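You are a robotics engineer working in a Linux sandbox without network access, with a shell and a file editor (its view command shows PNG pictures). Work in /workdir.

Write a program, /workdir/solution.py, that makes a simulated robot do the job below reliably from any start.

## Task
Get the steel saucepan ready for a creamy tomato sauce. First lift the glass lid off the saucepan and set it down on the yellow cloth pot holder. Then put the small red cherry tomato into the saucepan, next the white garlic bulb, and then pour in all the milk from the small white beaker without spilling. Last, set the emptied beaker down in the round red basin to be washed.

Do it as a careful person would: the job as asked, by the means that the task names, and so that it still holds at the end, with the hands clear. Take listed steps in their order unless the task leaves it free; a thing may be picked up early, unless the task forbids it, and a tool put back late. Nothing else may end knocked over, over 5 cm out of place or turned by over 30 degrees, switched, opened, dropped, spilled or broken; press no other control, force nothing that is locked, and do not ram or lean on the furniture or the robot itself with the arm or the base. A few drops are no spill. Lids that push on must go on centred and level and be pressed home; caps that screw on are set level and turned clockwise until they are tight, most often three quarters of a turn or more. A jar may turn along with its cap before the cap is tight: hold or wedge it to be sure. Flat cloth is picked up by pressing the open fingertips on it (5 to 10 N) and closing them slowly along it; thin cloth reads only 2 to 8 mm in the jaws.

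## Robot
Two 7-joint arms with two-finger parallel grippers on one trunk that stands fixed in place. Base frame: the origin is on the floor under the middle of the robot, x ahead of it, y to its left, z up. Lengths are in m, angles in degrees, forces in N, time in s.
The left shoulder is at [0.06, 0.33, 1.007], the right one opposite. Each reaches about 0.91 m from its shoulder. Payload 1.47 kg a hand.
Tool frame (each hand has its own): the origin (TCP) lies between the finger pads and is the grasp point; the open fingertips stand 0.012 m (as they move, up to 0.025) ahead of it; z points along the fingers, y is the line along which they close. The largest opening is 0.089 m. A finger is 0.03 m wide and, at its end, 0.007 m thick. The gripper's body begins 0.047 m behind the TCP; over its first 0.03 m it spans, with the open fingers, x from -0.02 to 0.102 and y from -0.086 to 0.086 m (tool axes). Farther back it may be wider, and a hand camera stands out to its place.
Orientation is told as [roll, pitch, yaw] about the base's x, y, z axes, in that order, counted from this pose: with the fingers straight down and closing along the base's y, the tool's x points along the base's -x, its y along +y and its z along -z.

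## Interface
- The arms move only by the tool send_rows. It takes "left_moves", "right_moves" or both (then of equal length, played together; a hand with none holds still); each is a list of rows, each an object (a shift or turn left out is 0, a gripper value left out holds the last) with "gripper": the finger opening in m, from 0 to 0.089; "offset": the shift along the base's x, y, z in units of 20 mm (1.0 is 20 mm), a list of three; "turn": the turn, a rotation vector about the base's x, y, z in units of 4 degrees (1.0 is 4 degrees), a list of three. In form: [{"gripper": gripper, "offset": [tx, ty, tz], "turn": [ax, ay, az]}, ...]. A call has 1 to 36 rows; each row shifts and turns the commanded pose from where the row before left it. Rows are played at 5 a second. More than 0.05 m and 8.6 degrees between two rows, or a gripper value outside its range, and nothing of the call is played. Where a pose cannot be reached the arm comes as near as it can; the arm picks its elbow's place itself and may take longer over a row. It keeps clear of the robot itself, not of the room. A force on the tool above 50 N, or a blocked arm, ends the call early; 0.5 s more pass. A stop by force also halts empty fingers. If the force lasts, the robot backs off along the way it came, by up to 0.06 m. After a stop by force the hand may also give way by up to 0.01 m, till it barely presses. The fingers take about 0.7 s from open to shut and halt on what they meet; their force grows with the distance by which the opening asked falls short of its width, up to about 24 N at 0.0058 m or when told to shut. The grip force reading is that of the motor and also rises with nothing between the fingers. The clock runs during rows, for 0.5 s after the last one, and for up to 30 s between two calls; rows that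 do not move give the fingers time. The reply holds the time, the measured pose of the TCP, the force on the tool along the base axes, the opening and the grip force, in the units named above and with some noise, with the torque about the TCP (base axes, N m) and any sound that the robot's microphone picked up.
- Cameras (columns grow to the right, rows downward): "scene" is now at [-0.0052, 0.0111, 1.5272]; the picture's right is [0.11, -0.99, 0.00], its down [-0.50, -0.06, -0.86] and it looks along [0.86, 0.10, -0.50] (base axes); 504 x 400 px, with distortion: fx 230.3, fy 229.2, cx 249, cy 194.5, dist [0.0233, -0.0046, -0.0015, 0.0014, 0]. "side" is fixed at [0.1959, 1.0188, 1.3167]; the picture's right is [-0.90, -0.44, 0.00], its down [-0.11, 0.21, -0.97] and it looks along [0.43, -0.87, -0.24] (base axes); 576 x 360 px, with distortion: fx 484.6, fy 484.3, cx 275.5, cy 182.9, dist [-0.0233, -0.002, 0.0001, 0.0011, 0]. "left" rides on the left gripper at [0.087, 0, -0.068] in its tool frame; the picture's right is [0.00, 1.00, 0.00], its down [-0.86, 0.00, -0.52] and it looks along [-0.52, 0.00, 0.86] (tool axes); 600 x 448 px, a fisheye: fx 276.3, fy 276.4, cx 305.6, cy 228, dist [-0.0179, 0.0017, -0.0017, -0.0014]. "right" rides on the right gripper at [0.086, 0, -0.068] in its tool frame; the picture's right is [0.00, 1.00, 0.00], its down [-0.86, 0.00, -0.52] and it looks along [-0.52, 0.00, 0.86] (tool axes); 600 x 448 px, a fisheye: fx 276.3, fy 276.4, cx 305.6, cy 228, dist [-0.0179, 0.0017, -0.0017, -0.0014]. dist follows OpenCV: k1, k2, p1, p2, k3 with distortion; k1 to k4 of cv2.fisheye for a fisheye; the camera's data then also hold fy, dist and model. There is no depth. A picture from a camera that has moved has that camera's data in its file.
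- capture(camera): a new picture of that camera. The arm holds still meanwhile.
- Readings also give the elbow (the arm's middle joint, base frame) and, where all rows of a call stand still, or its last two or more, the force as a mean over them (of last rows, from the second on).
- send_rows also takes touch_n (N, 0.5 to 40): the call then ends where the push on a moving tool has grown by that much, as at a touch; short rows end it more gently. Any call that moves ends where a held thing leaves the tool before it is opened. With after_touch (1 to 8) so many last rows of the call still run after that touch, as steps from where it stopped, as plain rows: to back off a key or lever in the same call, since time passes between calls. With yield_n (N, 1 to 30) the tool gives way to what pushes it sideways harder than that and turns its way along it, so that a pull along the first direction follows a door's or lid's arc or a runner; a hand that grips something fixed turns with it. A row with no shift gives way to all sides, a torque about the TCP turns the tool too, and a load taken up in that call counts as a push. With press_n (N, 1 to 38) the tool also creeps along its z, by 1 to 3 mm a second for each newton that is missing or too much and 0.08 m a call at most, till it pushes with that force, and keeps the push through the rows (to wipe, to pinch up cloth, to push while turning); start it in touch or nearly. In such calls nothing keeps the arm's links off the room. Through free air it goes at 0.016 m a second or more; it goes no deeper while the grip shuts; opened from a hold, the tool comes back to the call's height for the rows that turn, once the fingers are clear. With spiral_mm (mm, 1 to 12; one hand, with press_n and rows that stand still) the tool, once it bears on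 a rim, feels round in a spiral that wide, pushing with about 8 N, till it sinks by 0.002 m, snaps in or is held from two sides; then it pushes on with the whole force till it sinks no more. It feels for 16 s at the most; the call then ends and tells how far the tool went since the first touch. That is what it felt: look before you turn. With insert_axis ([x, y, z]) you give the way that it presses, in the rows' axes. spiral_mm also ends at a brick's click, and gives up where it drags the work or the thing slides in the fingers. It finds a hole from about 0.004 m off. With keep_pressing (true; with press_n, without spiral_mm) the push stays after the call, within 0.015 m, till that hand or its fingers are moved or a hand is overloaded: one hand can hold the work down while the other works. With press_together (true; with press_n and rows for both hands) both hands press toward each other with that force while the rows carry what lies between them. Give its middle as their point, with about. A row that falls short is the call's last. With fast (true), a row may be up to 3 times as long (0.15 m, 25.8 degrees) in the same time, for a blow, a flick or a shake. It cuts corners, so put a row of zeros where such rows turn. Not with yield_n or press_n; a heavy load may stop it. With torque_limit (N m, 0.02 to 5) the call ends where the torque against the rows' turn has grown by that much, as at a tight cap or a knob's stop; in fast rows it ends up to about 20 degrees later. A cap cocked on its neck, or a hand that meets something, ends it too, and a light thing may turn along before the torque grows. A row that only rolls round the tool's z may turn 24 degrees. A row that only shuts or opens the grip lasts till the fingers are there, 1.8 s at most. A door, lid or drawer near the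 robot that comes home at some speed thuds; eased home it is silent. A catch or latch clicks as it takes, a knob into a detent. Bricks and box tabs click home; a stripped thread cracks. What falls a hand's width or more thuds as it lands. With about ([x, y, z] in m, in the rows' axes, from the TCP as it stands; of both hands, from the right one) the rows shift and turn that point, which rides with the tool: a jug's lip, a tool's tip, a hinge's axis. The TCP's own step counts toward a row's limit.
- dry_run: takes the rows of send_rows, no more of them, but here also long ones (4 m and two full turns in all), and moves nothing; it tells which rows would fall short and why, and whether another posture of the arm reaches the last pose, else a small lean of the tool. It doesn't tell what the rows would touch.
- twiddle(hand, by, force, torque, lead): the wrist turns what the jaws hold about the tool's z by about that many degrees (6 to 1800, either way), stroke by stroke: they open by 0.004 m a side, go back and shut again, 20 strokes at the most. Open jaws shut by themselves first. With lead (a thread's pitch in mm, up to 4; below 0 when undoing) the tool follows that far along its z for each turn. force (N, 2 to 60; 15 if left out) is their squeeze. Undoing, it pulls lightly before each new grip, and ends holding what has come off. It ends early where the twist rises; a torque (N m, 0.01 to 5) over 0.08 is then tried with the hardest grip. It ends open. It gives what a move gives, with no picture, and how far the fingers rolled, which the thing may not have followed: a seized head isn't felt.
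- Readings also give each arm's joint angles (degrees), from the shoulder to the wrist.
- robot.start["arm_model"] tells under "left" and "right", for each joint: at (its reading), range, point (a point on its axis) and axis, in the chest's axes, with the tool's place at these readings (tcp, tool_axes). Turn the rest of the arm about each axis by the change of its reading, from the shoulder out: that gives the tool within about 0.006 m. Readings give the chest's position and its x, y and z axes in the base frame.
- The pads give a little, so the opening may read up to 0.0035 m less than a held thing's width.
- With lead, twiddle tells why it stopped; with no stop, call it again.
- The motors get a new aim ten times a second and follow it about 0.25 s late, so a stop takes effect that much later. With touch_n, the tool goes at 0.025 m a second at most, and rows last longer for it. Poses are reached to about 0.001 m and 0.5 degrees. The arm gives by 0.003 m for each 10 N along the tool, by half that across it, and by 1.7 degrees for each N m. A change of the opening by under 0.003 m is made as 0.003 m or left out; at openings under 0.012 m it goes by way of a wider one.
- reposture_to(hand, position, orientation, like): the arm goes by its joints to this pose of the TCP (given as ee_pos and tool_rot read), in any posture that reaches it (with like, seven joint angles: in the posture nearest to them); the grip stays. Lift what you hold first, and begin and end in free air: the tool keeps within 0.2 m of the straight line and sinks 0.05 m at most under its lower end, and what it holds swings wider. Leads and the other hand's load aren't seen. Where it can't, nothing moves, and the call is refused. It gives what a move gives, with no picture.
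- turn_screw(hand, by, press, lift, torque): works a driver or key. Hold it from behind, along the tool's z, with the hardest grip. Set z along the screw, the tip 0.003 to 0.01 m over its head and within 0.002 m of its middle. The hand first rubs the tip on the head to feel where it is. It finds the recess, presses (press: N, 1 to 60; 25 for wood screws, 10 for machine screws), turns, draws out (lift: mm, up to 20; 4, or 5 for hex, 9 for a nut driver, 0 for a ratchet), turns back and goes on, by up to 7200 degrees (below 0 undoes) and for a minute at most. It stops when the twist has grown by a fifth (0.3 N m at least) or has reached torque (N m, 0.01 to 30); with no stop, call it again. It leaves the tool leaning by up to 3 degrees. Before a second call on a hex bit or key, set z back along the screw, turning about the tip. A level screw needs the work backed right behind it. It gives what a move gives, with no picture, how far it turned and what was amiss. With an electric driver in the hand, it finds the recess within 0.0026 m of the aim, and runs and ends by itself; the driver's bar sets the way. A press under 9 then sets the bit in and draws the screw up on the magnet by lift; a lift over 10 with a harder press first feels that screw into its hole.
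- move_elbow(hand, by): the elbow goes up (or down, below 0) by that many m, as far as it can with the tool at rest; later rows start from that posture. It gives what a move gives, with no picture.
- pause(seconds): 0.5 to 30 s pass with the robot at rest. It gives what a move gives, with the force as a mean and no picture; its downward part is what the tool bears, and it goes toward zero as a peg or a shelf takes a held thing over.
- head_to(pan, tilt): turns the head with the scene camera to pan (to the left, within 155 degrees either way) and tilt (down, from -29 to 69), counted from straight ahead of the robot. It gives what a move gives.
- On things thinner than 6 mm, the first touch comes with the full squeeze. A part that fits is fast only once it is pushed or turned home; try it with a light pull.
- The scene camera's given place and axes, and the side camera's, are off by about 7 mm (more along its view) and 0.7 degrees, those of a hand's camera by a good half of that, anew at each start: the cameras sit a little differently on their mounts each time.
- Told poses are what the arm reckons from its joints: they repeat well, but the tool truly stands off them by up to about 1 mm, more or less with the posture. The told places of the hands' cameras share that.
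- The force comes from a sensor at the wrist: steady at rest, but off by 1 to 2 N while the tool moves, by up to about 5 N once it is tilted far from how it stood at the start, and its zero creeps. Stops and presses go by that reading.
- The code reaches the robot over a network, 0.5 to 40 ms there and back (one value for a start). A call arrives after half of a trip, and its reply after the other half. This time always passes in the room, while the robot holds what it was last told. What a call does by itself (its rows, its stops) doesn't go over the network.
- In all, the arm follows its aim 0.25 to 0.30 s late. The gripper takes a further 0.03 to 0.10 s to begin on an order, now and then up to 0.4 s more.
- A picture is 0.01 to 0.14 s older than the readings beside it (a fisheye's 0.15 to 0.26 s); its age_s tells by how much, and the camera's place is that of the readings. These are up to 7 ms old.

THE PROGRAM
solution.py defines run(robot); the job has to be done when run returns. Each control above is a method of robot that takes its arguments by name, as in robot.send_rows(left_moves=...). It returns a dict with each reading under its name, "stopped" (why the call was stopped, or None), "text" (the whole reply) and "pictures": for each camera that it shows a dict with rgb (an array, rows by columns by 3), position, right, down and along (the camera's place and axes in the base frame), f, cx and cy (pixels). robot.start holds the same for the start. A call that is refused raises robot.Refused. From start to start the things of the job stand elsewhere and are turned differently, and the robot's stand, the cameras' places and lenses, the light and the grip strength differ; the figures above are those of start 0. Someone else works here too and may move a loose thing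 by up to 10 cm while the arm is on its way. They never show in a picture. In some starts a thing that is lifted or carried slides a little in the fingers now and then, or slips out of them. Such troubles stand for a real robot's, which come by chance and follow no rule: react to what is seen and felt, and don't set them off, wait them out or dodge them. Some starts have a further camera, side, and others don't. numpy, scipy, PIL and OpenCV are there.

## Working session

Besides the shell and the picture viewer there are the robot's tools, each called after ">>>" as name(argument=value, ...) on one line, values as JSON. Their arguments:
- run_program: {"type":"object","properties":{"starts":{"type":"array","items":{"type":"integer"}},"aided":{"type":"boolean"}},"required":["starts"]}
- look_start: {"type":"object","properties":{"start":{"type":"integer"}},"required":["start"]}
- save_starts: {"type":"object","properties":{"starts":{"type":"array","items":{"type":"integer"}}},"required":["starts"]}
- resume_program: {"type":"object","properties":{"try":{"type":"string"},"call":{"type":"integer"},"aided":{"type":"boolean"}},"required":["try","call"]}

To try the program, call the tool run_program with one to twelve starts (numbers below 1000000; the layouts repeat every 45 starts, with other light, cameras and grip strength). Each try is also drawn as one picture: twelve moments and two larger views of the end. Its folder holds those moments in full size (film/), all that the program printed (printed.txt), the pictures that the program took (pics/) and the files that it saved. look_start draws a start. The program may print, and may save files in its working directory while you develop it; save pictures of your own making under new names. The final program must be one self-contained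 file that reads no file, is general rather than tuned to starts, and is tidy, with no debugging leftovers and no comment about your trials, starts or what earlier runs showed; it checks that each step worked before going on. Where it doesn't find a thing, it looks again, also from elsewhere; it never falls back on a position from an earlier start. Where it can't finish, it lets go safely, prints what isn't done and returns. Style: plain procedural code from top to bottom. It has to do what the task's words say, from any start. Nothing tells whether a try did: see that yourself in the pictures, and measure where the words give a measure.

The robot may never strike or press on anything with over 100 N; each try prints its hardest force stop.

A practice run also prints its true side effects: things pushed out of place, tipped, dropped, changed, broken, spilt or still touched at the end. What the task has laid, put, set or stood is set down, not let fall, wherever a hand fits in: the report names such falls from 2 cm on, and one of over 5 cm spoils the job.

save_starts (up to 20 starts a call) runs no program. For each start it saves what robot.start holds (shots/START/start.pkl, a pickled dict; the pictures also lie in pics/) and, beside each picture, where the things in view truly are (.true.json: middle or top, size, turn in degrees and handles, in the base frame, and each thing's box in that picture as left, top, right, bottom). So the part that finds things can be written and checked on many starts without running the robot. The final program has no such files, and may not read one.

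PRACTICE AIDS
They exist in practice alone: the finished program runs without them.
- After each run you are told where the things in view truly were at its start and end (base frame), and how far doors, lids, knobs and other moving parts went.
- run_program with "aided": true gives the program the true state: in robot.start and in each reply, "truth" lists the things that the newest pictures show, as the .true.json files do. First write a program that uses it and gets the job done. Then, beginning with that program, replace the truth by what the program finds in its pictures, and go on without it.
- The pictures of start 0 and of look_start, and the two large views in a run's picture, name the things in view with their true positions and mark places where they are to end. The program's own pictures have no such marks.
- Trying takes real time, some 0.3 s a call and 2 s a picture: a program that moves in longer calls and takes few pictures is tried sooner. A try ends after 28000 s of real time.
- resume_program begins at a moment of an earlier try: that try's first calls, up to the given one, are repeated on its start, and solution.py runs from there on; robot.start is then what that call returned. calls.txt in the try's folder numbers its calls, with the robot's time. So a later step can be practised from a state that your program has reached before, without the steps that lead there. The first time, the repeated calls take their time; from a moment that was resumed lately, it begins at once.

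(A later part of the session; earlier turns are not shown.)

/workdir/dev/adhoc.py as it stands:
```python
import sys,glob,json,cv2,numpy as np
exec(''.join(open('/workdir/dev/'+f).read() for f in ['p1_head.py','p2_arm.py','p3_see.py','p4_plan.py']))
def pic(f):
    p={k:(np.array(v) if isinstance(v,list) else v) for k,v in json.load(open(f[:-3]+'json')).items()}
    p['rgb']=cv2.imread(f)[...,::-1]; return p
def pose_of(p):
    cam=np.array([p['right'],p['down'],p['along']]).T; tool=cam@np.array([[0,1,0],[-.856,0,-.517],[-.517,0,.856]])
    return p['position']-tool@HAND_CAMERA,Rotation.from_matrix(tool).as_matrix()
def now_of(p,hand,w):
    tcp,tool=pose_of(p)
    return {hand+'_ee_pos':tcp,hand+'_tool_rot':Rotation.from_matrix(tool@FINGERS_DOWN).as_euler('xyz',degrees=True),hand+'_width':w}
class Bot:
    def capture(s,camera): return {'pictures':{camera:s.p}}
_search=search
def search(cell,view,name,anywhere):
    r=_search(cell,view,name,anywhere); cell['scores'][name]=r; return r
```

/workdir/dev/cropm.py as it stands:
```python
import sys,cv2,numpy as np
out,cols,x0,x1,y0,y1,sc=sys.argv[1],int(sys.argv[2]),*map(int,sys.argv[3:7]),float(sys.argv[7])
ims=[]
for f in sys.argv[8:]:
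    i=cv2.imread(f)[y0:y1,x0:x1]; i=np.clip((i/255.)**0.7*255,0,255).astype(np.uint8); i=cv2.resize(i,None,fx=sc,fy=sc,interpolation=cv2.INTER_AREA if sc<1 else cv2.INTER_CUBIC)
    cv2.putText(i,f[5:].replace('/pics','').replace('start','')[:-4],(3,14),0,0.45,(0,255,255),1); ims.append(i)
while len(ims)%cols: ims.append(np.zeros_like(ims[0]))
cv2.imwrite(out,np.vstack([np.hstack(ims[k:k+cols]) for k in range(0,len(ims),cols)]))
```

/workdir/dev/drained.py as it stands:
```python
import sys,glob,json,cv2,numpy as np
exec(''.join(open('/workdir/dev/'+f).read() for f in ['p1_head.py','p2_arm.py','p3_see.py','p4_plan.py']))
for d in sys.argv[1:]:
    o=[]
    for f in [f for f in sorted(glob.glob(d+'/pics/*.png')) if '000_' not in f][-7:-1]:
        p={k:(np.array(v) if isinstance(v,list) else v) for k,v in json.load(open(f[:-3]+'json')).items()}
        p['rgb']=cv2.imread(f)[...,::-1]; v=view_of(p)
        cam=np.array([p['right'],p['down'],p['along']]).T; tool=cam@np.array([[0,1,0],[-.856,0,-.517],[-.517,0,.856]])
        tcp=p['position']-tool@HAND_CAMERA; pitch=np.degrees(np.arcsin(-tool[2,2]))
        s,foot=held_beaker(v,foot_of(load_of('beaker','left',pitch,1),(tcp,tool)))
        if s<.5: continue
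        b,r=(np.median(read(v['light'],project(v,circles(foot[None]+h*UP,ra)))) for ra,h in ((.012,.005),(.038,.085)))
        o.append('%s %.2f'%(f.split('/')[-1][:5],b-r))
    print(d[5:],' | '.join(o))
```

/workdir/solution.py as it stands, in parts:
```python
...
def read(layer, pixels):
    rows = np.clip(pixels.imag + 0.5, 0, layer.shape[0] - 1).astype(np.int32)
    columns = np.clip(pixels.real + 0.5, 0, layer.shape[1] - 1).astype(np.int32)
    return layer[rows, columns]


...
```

View /tmp/m1.png

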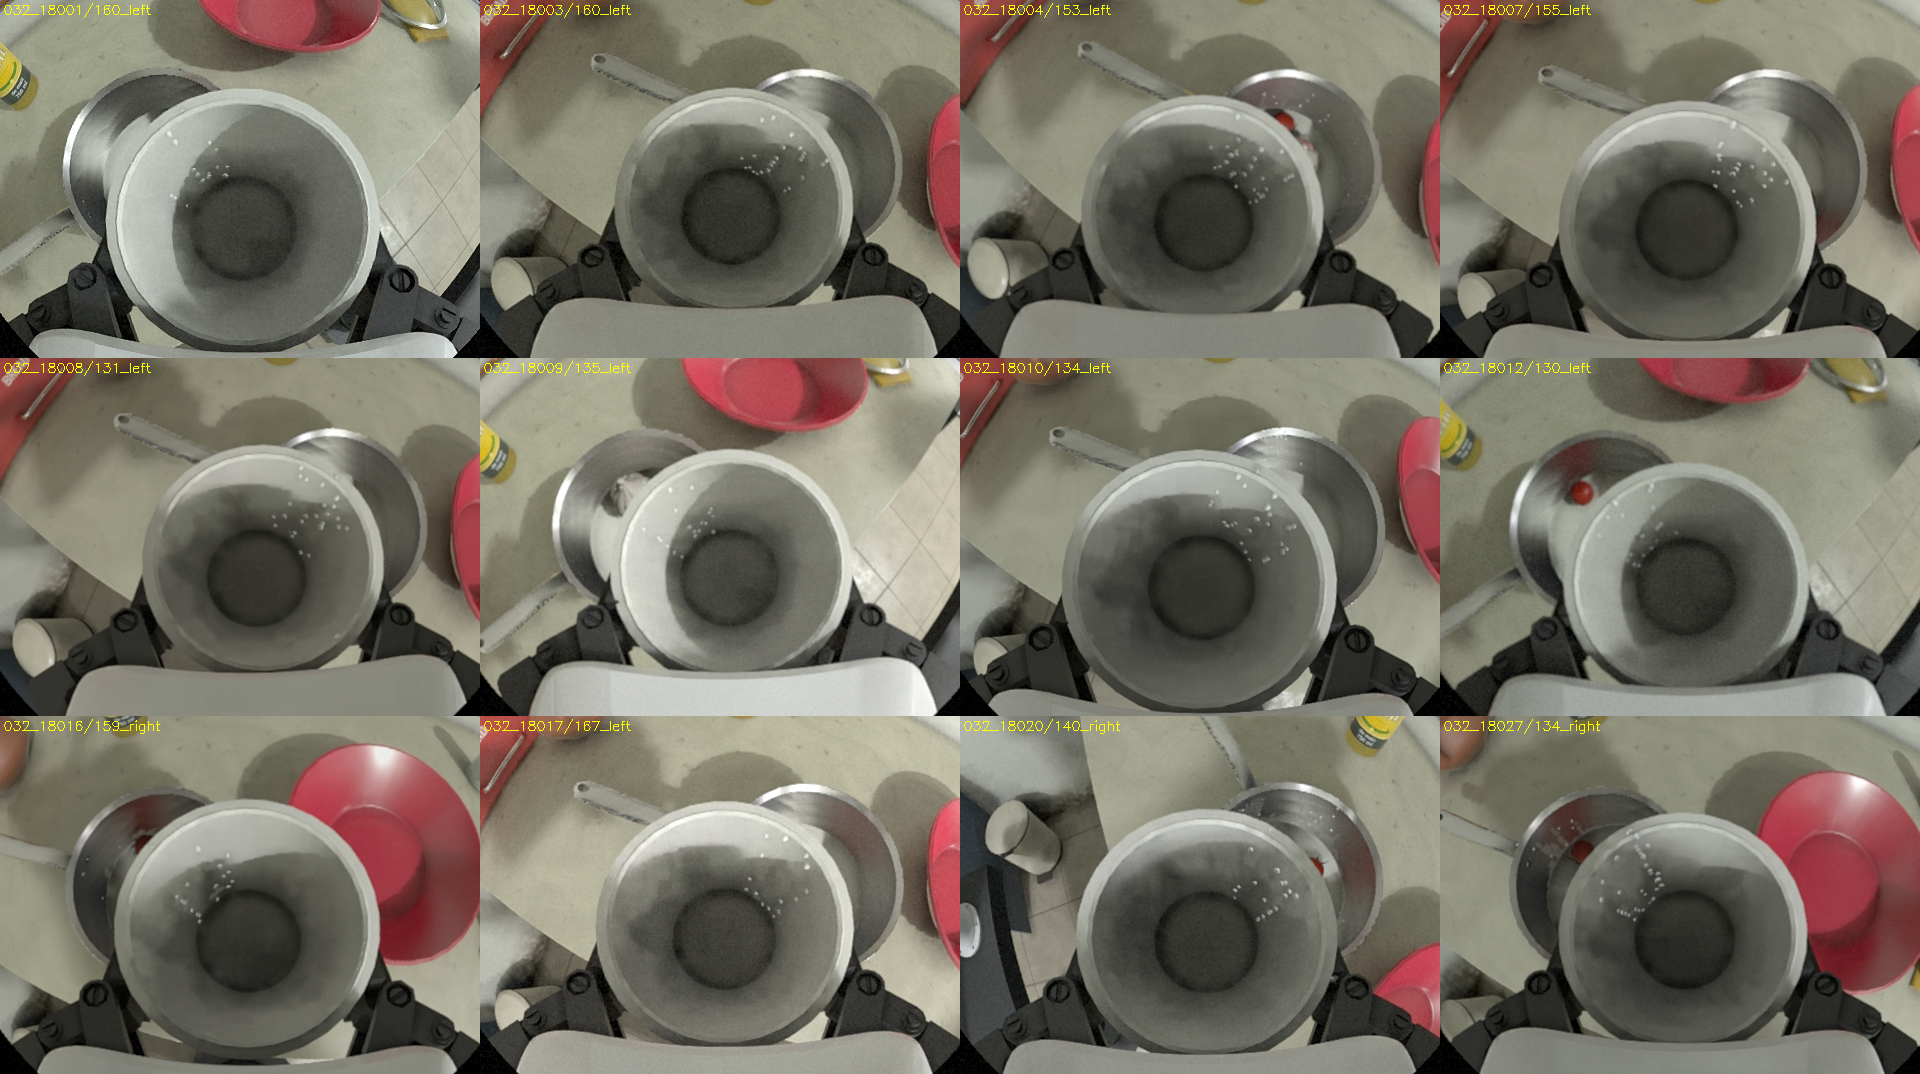

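View /workdir/runs/032_start18012/film.png

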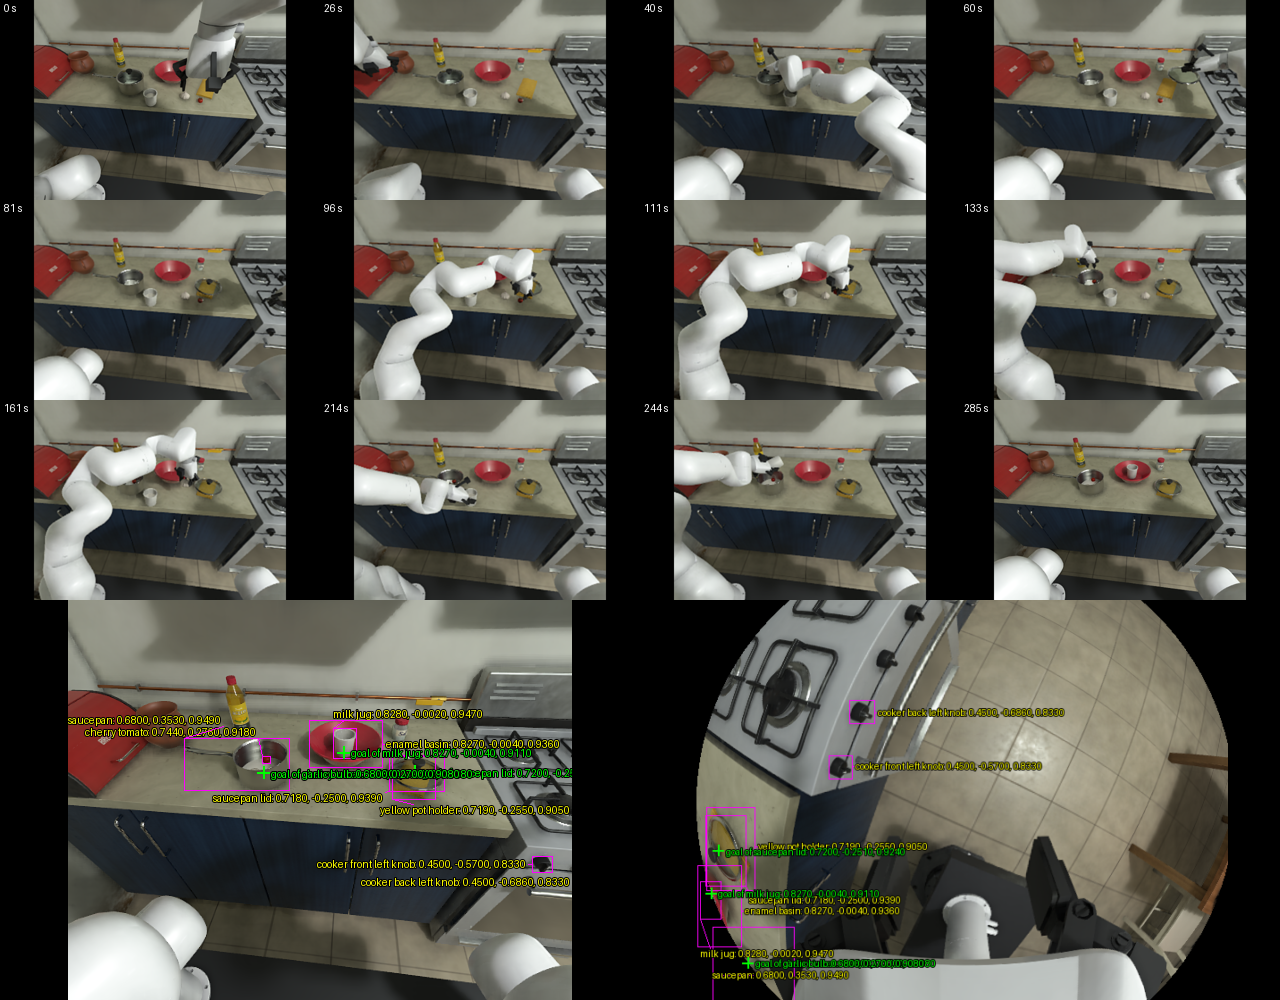

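>>> run_program(starts=[22521,22536,22514,22526,22544,22527,22506,22505,22513,22523,22532,22543])

```text
start 22521: the program ran to its end; ended at 332 s after 144 calls; force stops 0; side effects: none; picture: runs/033_start22521/film.png
truly, at the start (base frame, m): saucepan lid middle [0.68, 0.22, 1.015], turned 0.0 degrees; yellow pot holder middle [0.719, -0.305, 0.905], its own corners [[0.797, -0.382, 0.903], [0.797, -0.381, 0.909], [0.612, -0.309, 0.909], [0.611, -0.313, 0.903]], 58% lying open; cherry tomato middle [0.541, -0.404, 0.914], turned 135.0 degrees; saucepan middle [0.68, 0.303, 0.949], turned 90.0 degrees; garlic bulb middle [0.543, -0.051, 0.926], turned -169.0 degrees; milk jug middle [0.552, 0.065, 0.943], turned -18.0 degrees; enamel basin middle [0.76, -0.05, 0.936], turned 0.0 degrees; microwave stop button middle [0.72, -0.147, 1.489], slid to -0.0 (shut 0.0, open 0.002); microwave start button middle [0.72, -0.191, 1.489], slid to -0.0 (shut 0.0, open 0.002)
truly, at the end (base frame, m): saucepan lid middle [0.717, -0.3, 0.939], turned -48.0 degrees; yellow pot holder middle [0.719, -0.305, 0.905], its own corners [[0.797, -0.382, 0.903], [0.797, -0.381, 0.909], [0.612, -0.309, 0.909], [0.611, -0.313, 0.903]], 58% lying open; cherry tomato middle [0.735, 0.194, 0.918], turned -17.0 degrees; saucepan middle [0.68, 0.303, 0.949], turned 90.0 degrees; garlic bulb middle [0.719, 0.253, 0.933], turned -151.0 degrees; milk jug middle [0.773, -0.059, 0.947], turned -28.0 degrees; enamel basin middle [0.76, -0.05, 0.936], turned 0.0 degrees; cooker front left knob middle [0.45, -0.62, 0.833], turned to 0.0 degrees (shut 0.0, open 160.0); cooker back left knob middle [0.45, -0.736, 0.833], turned to 0.0 degrees (shut 0.0, open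 160.0)
truly, parts that move: microwave stop button slides from 0 (shut) to 2 (open) mm: -0 at the start, -0 to -0 on the way, -0 at the end; microwave start button slides from 0 (shut) to 2 (open) mm: -0 at the start, -0 to -0 on the way, -0 at the end; cooker front left knob turns from 0 (shut) to 160 (open) degrees: 0 at the start, 0 to 0 on the way, 0 at the end; cooker back left knob turns from 0 (shut) to 160 (open) degrees: 0 at the start, 0 to 0 on the way, 0 at the end; bread bin lid turns from 0 (shut) to 78 (open) degrees: -0 at the start, -0 to -0 on the way, -0 at the end; microwave time dial turns from 0 (shut) to 330 (open) degrees: -0 at the start, -0 to -0 on the way, -0 at the end; microwave door turns from 0 (shut) to 100 (open) degrees: 0 at the start, 0 to 0 on the way, 0 at the end; cooker gas cock turns from 0 (shut) to 90 (open) degrees: 90 at the start, 90 to 90 on the way, 90 at the end

start 22536: the program ran to its end; ended at 278 s after 114 calls; force stops 0; side effects: none; picture: runs/033_start22536/film.png
truly, at the start (base frame, m): saucepan lid middle [0.68, 0.27, 1.015], turned 0.0 degrees; yellow pot holder middle [0.719, -0.255, 0.905], its own corners [[0.797, -0.332, 0.903], [0.797, -0.331, 0.909], [0.612, -0.259, 0.909], [0.611, -0.263, 0.903]], 58% lying open; cherry tomato middle [0.558, -0.092, 0.914], turned 135.0 degrees; saucepan middle [0.68, 0.353, 0.949], turned 90.0 degrees; garlic bulb middle [0.626, -0.105, 0.926], turned -5.0 degrees; milk jug middle [0.579, 0.065, 0.943], turned 77.0 degrees; enamel basin middle [0.811, -0.001, 0.936], turned 178.0 degrees; microwave start button middle [0.72, -0.141, 1.489], slid to -0.0 (shut 0.0, open 0.002); microwave stop button middle [0.72, -0.097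, 1.489], slid to -0.0 (shut 0.0, open 0.002)
truly, at the end (base frame, m): saucepan lid middle [0.711, -0.252, 0.939], turned 12.0 degrees; yellow pot holder middle [0.719, -0.255, 0.905], its own corners [[0.797, -0.332, 0.903], [0.797, -0.331, 0.909], [0.613, -0.26, 0.908], [0.611, -0.263, 0.903]], 57% lying open; cherry tomato middle [0.698, 0.274, 0.919], turned 130.0 degrees; saucepan middle [0.68, 0.353, 0.949], turned 90.0 degrees; garlic bulb middle [0.663, 0.263, 0.922], turned 159.0 degrees; milk jug middle [0.83, 0.008, 0.947], turned 112.0 degrees; enamel basin middle [0.811, -0.001, 0.936], turned 179.0 degrees; cooker back left knob middle [0.45, -0.686, 0.833], turned to 0.0 degrees (shut 0.0, open 160.0); cooker front left knob middle [0.45, -0.57, 0.833], turned to 0.0 degrees (shut 0.0, open 160.0)
truly, parts that move: microwave start button slides from 0 (shut) to 2 (open) mm: -0 at the start, -0 to -0 on the way, -0 at the end; microwave stop button slides from 0 (shut) to 2 (open) mm: -0 at the start, -0 to -0 on the way, -0 at the end; cooker front left knob turns from 0 (shut) to 160 (open) degrees: 0 at the start, 0 to 0 on the way, 0 at the end; cooker back left knob turns from 0 (shut) to 160 (open) degrees: 0 at the start, 0 to 0 on the way, 0 at the end; cooker back right knob turns from 0 (shut) to 160 (open) degrees: 0 at the start, 0 to 0 on the way, 0 at the end; cooker gas cock turns from 0 (shut) to 90 (open) degrees: 90 at the start, 90 to 90 on the way, 90 at the end; cooker front right knob turns from 0 (shut) to 160 (open) degrees: 0 at the start, 0 to 0 on the way, 0 at the end; bread bin lid turns from 0 (shut) to 78 (open) degrees: -0 at the start, -0 to -0 on the way, -0 at the end

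start 22514: the program ran to its end; ended at 278 s after 122 calls; force stops 0; side effects: none; picture: runs/033_start22514/film.png
truly, at the start (base frame, m): saucepan lid middle [0.361, 0.601, 1.015], turned 45.0 degrees; yellow pot holder middle [0.759, 0.257, 0.905], its own corners [[0.869, 0.258, 0.903], [0.868, 0.259, 0.909], [0.687, 0.179, 0.909], [0.688, 0.175, 0.903]], 58% lying open; cherry tomato middle [0.644, 0.155, 0.914], turned -171.0 degrees; saucepan middle [0.302, 0.66, 0.949], turned 135.0 degrees; garlic bulb middle [0.504, 0.281, 0.926], turned -146.0 degrees; milk jug middle [0.397, 0.367, 0.943], turned 45.0 degrees; enamel basin middle [0.631, 0.484, 0.936], turned -37.0 degrees
truly, at the end (base frame, m): saucepan lid middle [0.759, 0.262, 0.939], turned -2.0 degrees; yellow pot holder middle [0.759, 0.257, 0.905], its own corners [[0.869, 0.258, 0.903], [0.868, 0.259, 0.909], [0.687, 0.179, 0.909], [0.688, 0.175, 0.903]], 58% lying open; cherry tomato middle [0.329, 0.642, 0.919], turned -6.0 degrees; saucepan middle [0.302, 0.66, 0.949], turned 135.0 degrees; garlic bulb middle [0.349, 0.591, 0.921], turned 6.0 degrees; milk jug middle [0.645, 0.486, 0.947], turned 34.0 degrees; enamel basin middle [0.631, 0.484, 0.936], turned -37.0 degrees; bread bin lid middle [-0.031, 1.021, 1.016], turned to -0.0 degrees (shut 0.0, open 78.0)
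truly, parts that move: bread bin lid turns from 0 (shut) to 78 (open) degrees: -0 at the start, -0 to -0 on the way, -0 at the end; microwave door turns from 0 (shut) to 100 (open) degrees: 0 at the start, 0 to 0 on the way, 0 at the end; microwave stop button slides from 0 (shut) to 2 (open) mm: -0 at the start, -0 to -0 on the way, -0 at the end; microwave start button slides from 0 (shut) to 2 (open) mm: -0 at the start, -0 to -0 on the way, -0 at the end; microwave time dial turns from 0 (shut) to 330 (open) degrees: -0 at the start, -0 to -0 on the way, -0 at the end; cooker front left knob turns from 0 (shut) to 160 (open) degrees: 0 at the start, 0 to 0 on the way, 0 at the end; cooker gas cock turns from 0 (shut) to 90 (open) degrees: 90 at the start, 90 to 90 on the way, 90 at the end; right grocery cupboard door turns from 0 (shut) to 100 (open) degrees: 0 at the start, 0 to 0 on the way, 0 at the end

start 22526: the program ran to its end; ended at 276 s after 120 calls; force stops 0; side effects: none; picture: runs/033_start22526/film.png
truly, at the start (base frame, m): saucepan lid middle [0.325, 0.636, 1.015], turned 45.0 degrees; yellow pot holder middle [0.724, 0.293, 0.905], its own corners [[0.834, 0.293, 0.903], [0.833, 0.294, 0.909], [0.652, 0.214, 0.909], [0.653, 0.211, 0.903]], 58% lying open; cherry tomato middle [0.506, 0.288, 0.914], turned -98.0 degrees; saucepan middle [0.267, 0.695, 0.949], turned 135.0 degrees; garlic bulb middle [0.419, 0.339, 0.926], turned 90.0 degrees; milk jug middle [0.361, 0.445, 0.943], turned 45.0 degrees; enamel basin middle [0.595, 0.532, 0.936], turned 135.0 degrees
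truly, at the end (base frame, m): saucepan lid middle [0.722, 0.298, 0.939], turned -7.0 degrees; yellow pot holder middle [0.724, 0.293, 0.905], its own corners [[0.834, 0.293, 0.903], [0.833, 0.294, 0.909], [0.652, 0.214, 0.909], [0.653, 0.211, 0.903]], 58% lying open; cherry tomato middle [0.317, 0.648, 0.919], turned -173.0 degrees; saucepan middle [0.267, 0.695, 0.949], turned 135.0 degrees; garlic bulb middle [0.329, 0.594, 0.922], turned -101.0 degrees; milk jug middle [0.607, 0.539, 0.947], turned 25.0 degrees; enamel basin middle [0.595, 0.532, 0.936], turned 135.0 degrees; bread bin lid middle [-0.067, 1.057, 1.016], turned to -0.0 degrees (shut 0.0, open 78.0)
truly, parts that move: bread bin lid turns from 0 (shut) to 78 (open) degrees: -0 at the start, -0 to -0 on the way, -0 at the end; cooker front left knob turns from 0 (shut) to 160 (open) degrees: 0 at the start, 0 to 0 on the way, 0 at the end; cooker gas cock turns from 0 (shut) to 90 (open) degrees: 90 at the start, 90 to 90 on the way, 90 at the end

start 22544: the program ran to its end; ended at 271 s after 119 calls; force stops 0; side effects: none; picture: runs/033_start22544/film.png
truly, at the start (base frame, m): saucepan lid middle [0.325, 0.636, 1.015], turned 45.0 degrees; yellow pot holder middle [0.724, 0.293, 0.905], its own corners [[0.834, 0.293, 0.903], [0.833, 0.294, 0.909], [0.652, 0.214, 0.909], [0.653, 0.211, 0.903]], 58% lying open; cherry tomato middle [0.544, 0.208, 0.914], turned 10.0 degrees; saucepan middle [0.267, 0.695, 0.949], turned 135.0 degrees; garlic bulb middle [0.503, 0.337, 0.926], turned 36.0 degrees; milk jug middle [0.382, 0.416, 0.943], turned -99.0 degrees; enamel basin middle [0.61, 0.565, 0.936], turned -134.0 degrees
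truly, at the end (base frame, m): saucepan lid middle [0.716, 0.299, 0.939], turned -6.0 degrees; yellow pot holder middle [0.724, 0.293, 0.905], its own corners [[0.834, 0.293, 0.903], [0.833, 0.294, 0.909], [0.652, 0.214, 0.909], [0.653, 0.211, 0.903]], 58% lying open; cherry tomato middle [0.348, 0.691, 0.919], turned -43.0 degrees; saucepan middle [0.267, 0.695, 0.949], turned 135.0 degrees; garlic bulb middle [0.318, 0.63, 0.931], turned 84.0 degrees; milk jug middle [0.622, 0.573, 0.947], turned -71.0 degrees; enamel basin middle [0.61, 0.565, 0.936], turned -134.0 degrees; bread bin lid middle [-0.067, 1.057, 1.016], turned to -0.0 degrees (shut 0.0, open 78.0)
truly, parts that move: bread bin lid turns from 0 (shut) to 78 (open) degrees: -0 at the start, -0 to -0 on the way, -0 at the end; microwave door turns from 0 (shut) to 100 (open) degrees: 0 at the start, 0 to 0 on the way, 0 at the end; microwave stop button slides from 0 (shut) to 2 (open) mm: -0 at the start, -0 to -0 on the way, -0 at the end; microwave start button slides from 0 (shut) to 2 (open) mm: -0 at the start, -0 to -0 on the way, -0 at the end; cooker front left knob turns from 0 (shut) to 160 (open) degrees: 0 at the start, 0 to 0 on the way, 0 at the end; cooker gas cock turns from 0 (shut) to 90 (open) degrees: 90 at the start, 90 to 90 on the way, 90 at the end

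start 22527: the program ran to its end; ended at 266 s after 121 calls; force stops 0; side effects: none; picture: runs/033_start22527/film.png
truly, at the start (base frame, m): saucepan lid middle [0.637, -0.325, 1.015], turned -45.0 degrees; yellow pot holder middle [0.293, -0.723, 0.905], its own corners [[0.294, -0.834, 0.903], [0.295, -0.832, 0.909], [0.215, -0.652, 0.909], [0.211, -0.653, 0.903]], 58% lying open; cherry tomato middle [0.181, -0.608, 0.914], turned 106.0 degrees; saucepan middle [0.695, -0.266, 0.949], turned 45.0 degrees; garlic bulb middle [0.364, -0.404, 0.926], turned 76.0 degrees; milk jug middle [0.446, -0.36, 0.943], turned -45.0 degrees; enamel basin middle [0.502, -0.573, 0.936], turned -45.0 degrees
truly, at the end (base frame, m): saucepan lid middle [0.301, -0.72, 0.939], turned -104.0 degrees; yellow pot holder middle [0.293, -0.723, 0.905], its own corners [[0.294, -0.834, 0.903], [0.295, -0.832, 0.909], [0.215, -0.652, 0.909], [0.211, -0.653, 0.903]], 58% lying open; cherry tomato middle [0.629, -0.381, 0.919], turned 98.0 degrees; saucepan middle [0.695, -0.266, 0.949], turned 45.0 degrees; garlic bulb middle [0.638, -0.328, 0.931], turned 69.0 degrees; milk jug middle [0.517, -0.583, 0.947], turned -63.0 degrees; enamel basin middle [0.502, -0.573, 0.936], turned -45.0 degrees; cooker front left knob middle [-0.12, -0.757, 0.833], turned to 0.0 degrees (shut 0.0, open 160.0); cooker back left knob middle [-0.202, -0.839, 0.833], turned to 0.0 degrees (shut 0.0, open 160.0)
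truly, parts that move: cooker front left knob turns from 0 (shut) to 160 (open) degrees: 0 at the start, 0 to 0 on the way, 0 at the end; cooker back left knob turns from 0 (shut) to 160 (open) degrees: 0 at the start, 0 to 0 on the way, 0 at the end; cooker gas cock turns from 0 (shut) to 90 (open) degrees: 90 at the start, 90 to 90 on the way, 90 at the end; right grocery cupboard door turns from 0 (shut) to 100 (open) degrees: 0 at the start, 0 to 0 on the way, 0 at the end

start 22506: the program ran to its end; ended at 344 s after 139 calls; force stops 0; side effects: none; picture: runs/033_start22506/film.png
truly, at the start (base frame, m): saucepan lid middle [0.73, 0.22, 1.015], turned 0.0 degrees; yellow pot holder middle [0.769, -0.305, 0.905], its own corners [[0.847, -0.382, 0.903], [0.847, -0.381, 0.909], [0.662, -0.309, 0.909], [0.661, -0.313, 0.903]], 58% lying open; cherry tomato middle [0.602, -0.204, 0.914], turned 103.0 degrees; saucepan middle [0.73, 0.303, 0.949], turned 90.0 degrees; garlic bulb middle [0.627, -0.092, 0.926], turned 159.0 degrees; milk jug middle [0.614, 0.046, 0.943], turned 14.0 degrees; enamel basin middle [0.821, -0.057, 0.936], turned -93.0 degrees
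truly, at the end (base frame, m): saucepan lid middle [0.775, -0.305, 0.939], turned 1.0 degrees; yellow pot holder middle [0.769, -0.305, 0.905], its own corners [[0.847, -0.382, 0.903], [0.847, -0.381, 0.909], [0.662, -0.309, 0.909], [0.661, -0.312, 0.903]], 58% lying open; cherry tomato middle [0.747, 0.242, 0.918], turned 85.0 degrees; saucepan middle [0.73, 0.303, 0.949], turned 90.0 degrees; garlic bulb middle [0.708, 0.175, 0.926], turned -120.0 degrees; milk jug middle [0.82, -0.058, 0.947], turned -13.0 degrees; enamel basin middle [0.821, -0.057, 0.936], turned -93.0 degrees
truly, parts that move: cooker front left knob turns from 0 (shut) to 160 (open) degrees: 0 at the start, 0 to 0 on the way, 0 at the end; bread bin lid turns from 0 (shut) to 78 (open) degrees: -0 at the start, -0 to -0 on the way, -0 at the end; cooker back left knob turns from 0 (shut) to 160 (open) degrees: 0 at the start, 0 to 0 on the way, 0 at the end; microwave door turns from 0 (shut) to 100 (open) degrees: 0 at the start, 0 to 0 on the way, 0 at the end; cooker gas cock turns from 0 (shut) to 90 (open) degrees: 90 at the start, 90 to 90 on the way, 90 at the end

start 22505: the program ran to its end; ended at 280 s after 122 calls; force stops 0; side effects: none; picture: runs/033_start22505/film.png
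truly, at the start (base frame, m): saucepan lid middle [0.68, 0.22, 1.015], turned 0.0 degrees; yellow pot holder middle [0.719, -0.305, 0.905], its own corners [[0.797, -0.382, 0.903], [0.797, -0.381, 0.909], [0.612, -0.309, 0.909], [0.611, -0.313, 0.903]], 58% lying open; cherry tomato middle [0.56, -0.029, 0.914], turned -130.0 degrees; saucepan middle [0.68, 0.303, 0.949], turned 90.0 degrees; garlic bulb middle [0.568, -0.103, 0.926], turned 78.0 degrees; milk jug middle [0.577, 0.044, 0.943], turned 180.0 degrees; enamel basin middle [0.809, -0.051, 0.936], turned -8.0 degrees
truly, at the end (base frame, m): saucepan lid middle [0.725, -0.303, 0.939], turned -29.0 degrees; yellow pot holder middle [0.719, -0.305, 0.905], its own corners [[0.797, -0.382, 0.903], [0.797, -0.381, 0.909], [0.612, -0.309, 0.909], [0.611, -0.313, 0.903]], 58% lying open; cherry tomato middle [0.675, 0.171, 0.918], turned -66.0 degrees; saucepan middle [0.68, 0.303, 0.949], turned 90.0 degrees; garlic bulb middle [0.641, 0.225, 0.931], turned 105.0 degrees; milk jug middle [0.824, -0.045, 0.947], turned 171.0 degrees; enamel basin middle [0.809, -0.051, 0.936], turned -8.0 degrees; cooker front left knob middle [0.45, -0.62, 0.833], turned to 0.0 degrees (shut 0.0, open 160.0); cooker back left knob middle [0.45, -0.736, 0.833], turned to 0.0 degrees (shut 0.0, open 160.0)
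truly, parts that move: microwave start button slides from 0 (shut) to 2 (open) mm: -0 at the start, -0 to -0 on the way, -0 at the end; microwave stop button slides from 0 (shut) to 2 (open) mm: -0 at the start, -0 to -0 on the way, -0 at the end; cooker front left knob turns from 0 (shut) to 160 (open) degrees: 0 at the start, 0 to 0 on the way, 0 at the end; cooker back left knob turns from 0 (shut) to 160 (open) degrees: 0 at the start, 0 to 0 on the way, 0 at the end; bread bin lid turns from 0 (shut) to 78 (open) degrees: -0 at the start, -0 to -0 on the way, -0 at the end; microwave door turns from 0 (shut) to 100 (open) degrees: 0 at the start, 0 to 0 on the way, 0 at the end; cooker gas cock turns from 0 (shut) to 90 (open) degrees: 90 at the start, 90 to 90 on the way, 90 at the end; cooker back right knob turns from 0 (shut) to 160 (open) degrees: 0 at the start, 0 to 0 on the way, 0 at the end

start 22513: the program ran to its end; ended at 274 s after 119 calls; force stops 0; side effects: none; picture: runs/033_start22513/film.png
truly, at the start (base frame, m): saucepan lid middle [0.68, 0.22, 1.015], turned 0.0 degrees; yellow pot holder middle [0.719, -0.305, 0.905], its own corners [[0.797, -0.382, 0.903], [0.797, -0.381, 0.909], [0.612, -0.309, 0.909], [0.611, -0.313, 0.903]], 58% lying open; cherry tomato middle [0.584, -0.197, 0.914], turned 0.0 degrees; saucepan middle [0.68, 0.303, 0.949], turned 90.0 degrees; garlic bulb middle [0.57, -0.128, 0.926], turned 145.0 degrees; milk jug middle [0.548, 0.007, 0.943], turned -1.0 degrees; enamel basin middle [0.789, -0.041, 0.936], turned 10.0 degrees
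truly, at the end (base frame, m): saucepan lid middle [0.717, -0.298, 0.939], turned -49.0 degrees; yellow pot holder middle [0.719, -0.305, 0.905], its own corners [[0.797, -0.382, 0.903], [0.797, -0.38, 0.909], [0.612, -0.309, 0.909], [0.611, -0.313, 0.903]], 58% lying open; cherry tomato middle [0.628, 0.251, 0.918], turned 33.0 degrees; saucepan middle [0.68, 0.303, 0.949], turned 90.0 degrees; garlic bulb middle [0.714, 0.196, 0.931], turned 157.0 degrees; milk jug middle [0.792, -0.056, 0.947], turned 25.0 degrees; enamel basin middle [0.789, -0.041, 0.936], turned 10.0 degrees; cooker front left knob middle [0.45, -0.62, 0.833], turned to 0.0 degrees (shut 0.0, open 160.0); cooker back left knob middle [0.45, -0.736, 0.833], turned to 0.0 degrees (shut 0.0, open 160.0)
truly, parts that move: cooker front left knob turns from 0 (shut) to 160 (open) degrees: 0 at the start, 0 to 0 on the way, 0 at the end; cooker back left knob turns from 0 (shut) to 160 (open) degrees: 0 at the start, 0 to 0 on the way, 0 at the end; bread bin lid turns from 0 (shut) to 78 (open) degrees: -0 at the start, -0 to -0 on the way, -0 at the end; cooker gas cock turns from 0 (shut) to 90 (open) degrees: 90 at the start, 90 to 90 on the way, 90 at the end; cooker back right knob turns from 0 (shut) to 160 (open) degrees: 0 at the start, 0 to 0 on the way, 0 at the end

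start 22523: the program ran to its end; ended at 292 s after 119 calls; force stops 0; side effects: none; picture: runs/033_start22523/film.png
truly, at the start (base frame, m): saucepan lid middle [0.68, 0.27, 1.015], turned 0.0 degrees; yellow pot holder middle [0.719, -0.255, 0.905], its own corners [[0.797, -0.332, 0.903], [0.797, -0.331, 0.909], [0.612, -0.259, 0.909], [0.611, -0.263, 0.903]], 58% lying open; cherry tomato middle [0.555, -0.158, 0.914], turned -11.0 degrees; saucepan middle [0.68, 0.353, 0.949], turned 90.0 degrees; garlic bulb middle [0.546, -0.051, 0.926], turned -55.0 degrees; milk jug middle [0.565, 0.051, 0.943], turned -92.0 degrees; enamel basin middle [0.798, 0.013, 0.936], turned -6.0 degrees
truly, at the end (base frame, m): saucepan lid middle [0.718, -0.25, 0.939], turned -8.0 degrees; yellow pot holder middle [0.719, -0.255, 0.905], its own corners [[0.797, -0.332, 0.903], [0.797, -0.331, 0.909], [0.612, -0.259, 0.909], [0.611, -0.263, 0.903]], 58% lying open; cherry tomato middle [0.679, 0.248, 0.919], turned 167.0 degrees; saucepan middle [0.68, 0.353, 0.949], turned 90.0 degrees; garlic bulb middle [0.637, 0.255, 0.931], turned 6.0 degrees; milk jug middle [0.805, 0.003, 0.947], turned -77.0 degrees; enamel basin middle [0.798, 0.013, 0.936], turned -6.0 degrees; cooker back left knob middle [0.45, -0.686, 0.833], turned to 0.0 degrees (shut 0.0, open 160.0); cooker front left knob middle [0.45, -0.57, 0.833], turned to 0.0 degrees (shut 0.0, open 160.0)
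truly, parts that move: cooker front left knob turns from 0 (shut) to 160 (open) degrees: 0 at the start, 0 to 0 on the way, 0 at the end; cooker back left knob turns from 0 (shut) to 160 (open) degrees: 0 at the start, 0 to 0 on the way, 0 at the end; cooker back right knob turns from 0 (shut) to 160 (open) degrees: 0 at the start, 0 to 0 on the way, 0 at the end; cooker gas cock turns from 0 (shut) to 90 (open) degrees: 90 at the start, 90 to 90 on the way, 90 at the end; cooker front right knob turns from 0 (shut) to 160 (open) degrees: 0 at the start, 0 to 0 on the way, 0 at the end; bread bin lid turns from 0 (shut) to 78 (open) degrees: -0 at the start, -0 to -0 on the way, -0 at the end

start 22532: the program ran to its end; ended at 350 s after 141 calls; force stops 0; side effects: none; picture: runs/033_start22532/film.png
truly, at the start (base frame, m): saucepan lid middle [0.68, 0.17, 1.015], turned 0.0 degrees; yellow pot holder middle [0.719, -0.355, 0.905], its own corners [[0.797, -0.432, 0.903], [0.797, -0.431, 0.909], [0.612, -0.359, 0.909], [0.611, -0.363, 0.903]], 58% lying open; cherry tomato middle [0.594, -0.203, 0.914], turned -91.0 degrees; saucepan middle [0.68, 0.253, 0.949], turned 90.0 degrees; garlic bulb middle [0.56, -0.13, 0.926], turned 0.0 degrees; milk jug middle [0.559, -0.03, 0.943], turned 126.0 degrees; enamel basin middle [0.778, -0.111, 0.936], turned 82.0 degrees
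truly, at the end (base frame, m): saucepan lid middle [0.721, -0.353, 0.939], turned -31.0 degrees; yellow pot holder middle [0.719, -0.355, 0.905], its own corners [[0.797, -0.432, 0.903], [0.797, -0.431, 0.909], [0.612, -0.359, 0.909], [0.611, -0.363, 0.903]], 58% lying open; cherry tomato middle [0.698, 0.232, 0.919], turned -37.0 degrees; saucepan middle [0.68, 0.253, 0.949], turned 90.0 degrees; garlic bulb middle [0.651, 0.148, 0.922], turned -149.0 degrees; milk jug middle [0.793, -0.106, 0.947], turned 115.0 degrees; enamel basin middle [0.778, -0.111, 0.936], turned 82.0 degrees; cooker front left knob middle [0.45, -0.67, 0.833], turned to 0.0 degrees (shut 0.0, open 160.0)
truly, parts that move: cooker front left knob turns from 0 (shut) to 160 (open) degrees: 0 at the start, 0 to 0 on the way, 0 at the end; cooker back left knob turns from 0 (shut) to 160 (open) degrees: 0 at the start, 0 to 0 on the way, 0 at the end; bread bin lid turns from 0 (shut) to 78 (open) degrees: -0 at the start, -0 to -0 on the way, -0 at the end; cooker gas cock turns from 0 (shut) to 90 (open) degrees: 90 at the start, 90 to 90 on the way, 90 at the end

start 22543: the program ran to its end; ended at 340 s after 143 calls; force stops 0; side effects: none; picture: runs/033_start22543/film.png
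truly, at the start (base frame, m): saucepan lid middle [0.73, 0.22, 1.015], turned 0.0 degrees; yellow pot holder middle [0.769, -0.305, 0.905], its own corners [[0.847, -0.382, 0.903], [0.847, -0.381, 0.909], [0.662, -0.309, 0.909], [0.661, -0.313, 0.903]], 58% lying open; cherry tomato middle [0.616, -0.257, 0.914], turned 23.0 degrees; saucepan middle [0.73, 0.303, 0.949], turned 90.0 degrees; garlic bulb middle [0.606, -0.172, 0.926], turned 48.0 degrees; milk jug middle [0.604, 0.05, 0.943], turned 10.0 degrees; enamel basin middle [0.825, -0.048, 0.936], turned 98.0 degrees
truly, at the end (base frame, m): saucepan lid middle [0.769, -0.302, 0.939], turned 3.0 degrees; yellow pot holder middle [0.769, -0.305, 0.905], its own corners [[0.847, -0.382, 0.903], [0.847, -0.381, 0.909], [0.662, -0.309, 0.909], [0.661, -0.313, 0.903]], 58% lying open; cherry tomato middle [0.759, 0.183, 0.919], turned 151.0 degrees; saucepan middle [0.73, 0.303, 0.949], turned 90.0 degrees; garlic bulb middle [0.714, 0.222, 0.931], turned 72.0 degrees; milk jug middle [0.826, -0.048, 0.947], turned 41.0 degrees; enamel basin middle [0.825, -0.048, 0.936], turned 98.0 degrees
truly, parts that move: cooker front left knob turns from 0 (shut) to 160 (open) degrees: 0 at the start, 0 to 0 on the way, 0 at the end; bread bin lid turns from 0 (shut) to 78 (open) degrees: -0 at the start, -0 to -0 on the way, -0 at the end; cooker back left knob turns from 0 (shut) to 160 (open) degrees: 0 at the start, 0 to 0 on the way, 0 at the end; microwave door turns from 0 (shut) to 100 (open) degrees: 0 at the start, 0 to 0 on the way, 0 at the end; cooker gas cock turns from 0 (shut) to 90 (open) degrees: 90 at the start, 90 to 90 on the way, 90 at the end
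```

```bash
cd /workdir; cmp solution.py dev/final_v4.py && cmp solution.py runs/033_start22543/solution.py && echo same; python3 dev/drained.py runs/033_* 2>&1 | cut -c1-130; grep -H . runs/033_*/printed.txt; F=""; for d in runs/033_*; do F="$F $(ls $d/pics/*.png | grep -v 000_ | tail -3 | head -1)"; done; python3 dev/cropm.py /tmp/m1.png 4 60 540 90 448 1.0 $F
```

```text
same
033_start22505 119_r -0.36 | 126_r -0.47 | 128_r -0.38 | 137_r -1.21 | 139_r -1.69
033_start22506 139_l -0.50 | 146_l -0.51 | 148_l -0.46 | 157_l -1.42 | 160_l -1.45
033_start22513 117_l -0.49 | 124_l -0.47 | 126_l -0.49 | 135_l -1.31 | 137_l -1.53
033_start22514 117_l -0.48 | 124_l -0.49 | 127_l -0.24 | 135_l -1.06 | 138_l -1.73
033_start22521 146_l -0.50 | 153_l -0.50 | 155_l -0.54 | 164_l -1.48 | 166_l -1.57
033_start22523 117_l -0.52 | 124_l -0.51 | 127_l -0.50 | 135_l -1.29 | 138_l -1.55
033_start22526 116_l -0.16 | 123_l -0.19 | 126_l -0.30 | 134_l -1.14 | 137_l -1.79
033_start22527 118_r -0.46 | 125_r -0.45 | 127_r -0.20 | 136_r -1.24 | 138_r -1.56
033_start22532 141_r -0.29 | 148_r -0.33 | 150_r -0.31 | 159_r -1.08 | 162_r -1.43
033_start22536 112_l -0.42 | 118_l -0.42 | 121_l -0.47 | 129_l -1.35 | 132_l -1.77
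033_start22543 143_l -0.46 | 150_l -0.49 | 152_l -0.49 | 161_l -1.34 | 163_l -1.44
033_start22544 114_l -0.52 | 121_l -0.50 | 124_l -0.51 | 132_l -1.34 | 135_l -1.61
```

View /tmp/m1.png

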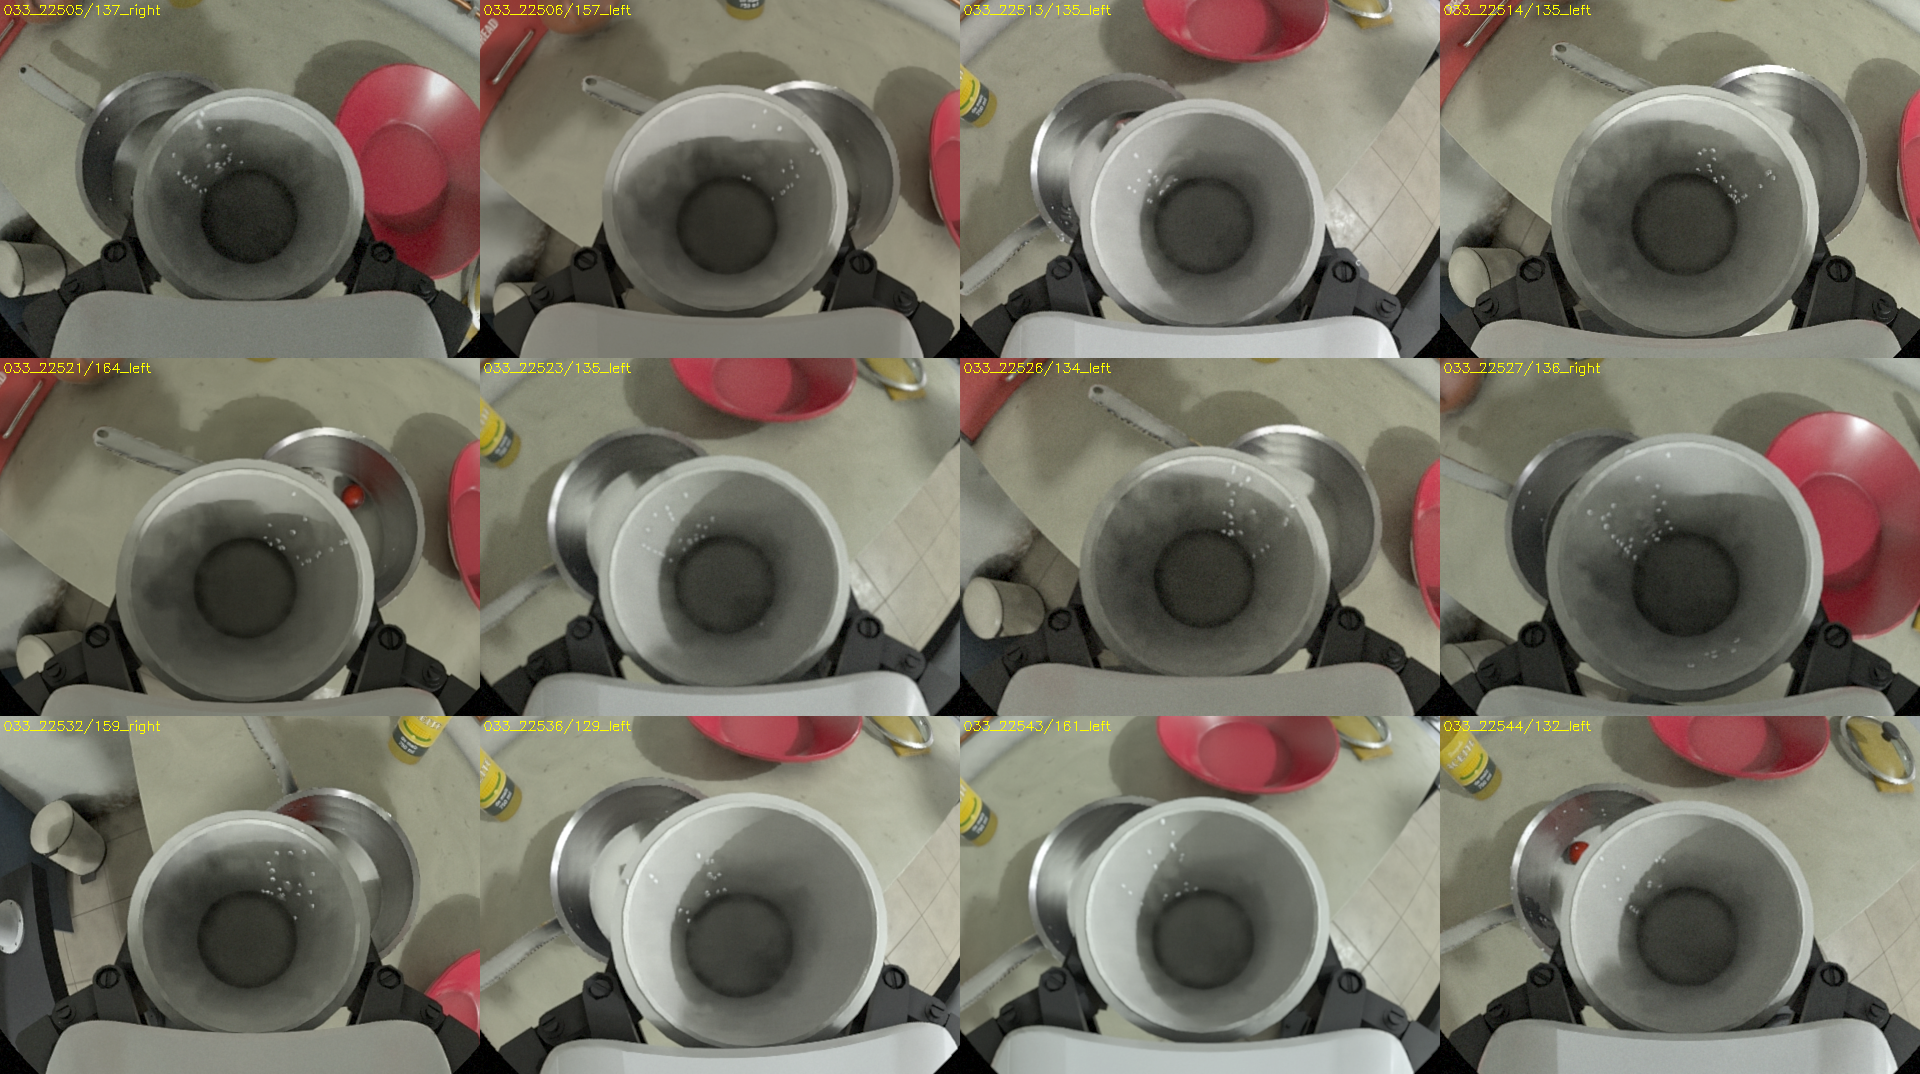

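```bash
cd /workdir && ls runs | head -4; for d in $(ls -d runs/00[12]_*); do echo $d $(wc -l < $d/calls.txt) calls, $(wc -l < $d/solution.py) lines; head -12 $d/solution.py | cut -c1-120; done
cat > /tmp/g.py <<'EOF'
exec(open('/workdir/dev/adhoc.py').read())
ims=[]
for d in ['032_start18012','033_start22536','033_start22514','033_start22526','033_start22532','033_start22506']:
    fs=[f for f in sorted(glob.glob('/workdir/runs/'+d+'/pics/*.png')) if '000_' not in f]
    steep=[f for f in fs if pose_of(pic(f))[1][2,2]<-.85]
    im=cv2.imread(steep[-1])[40:340,150:450]
    im=(255*(im/255)**.7).astype(np.uint8)
    ims.append(cv2.putText(im,d[9:]+' '+steep[-1].split('/')[-1],(3,14),0,.5,(0,255,255),1))
cv2.imwrite('/tmp/m1.png',np.hstack(ims))
EOF
python3 /tmp/g.py; grep -n -i -E "open\(|import (os|sys|json|pickle)|truth|start [0-9]|run [0-9]" solution.py
```

```text
004_start0
005_start0
006_start0
007_start0ls: cannot access 'runs/00[12]_*': No such file or directory
```

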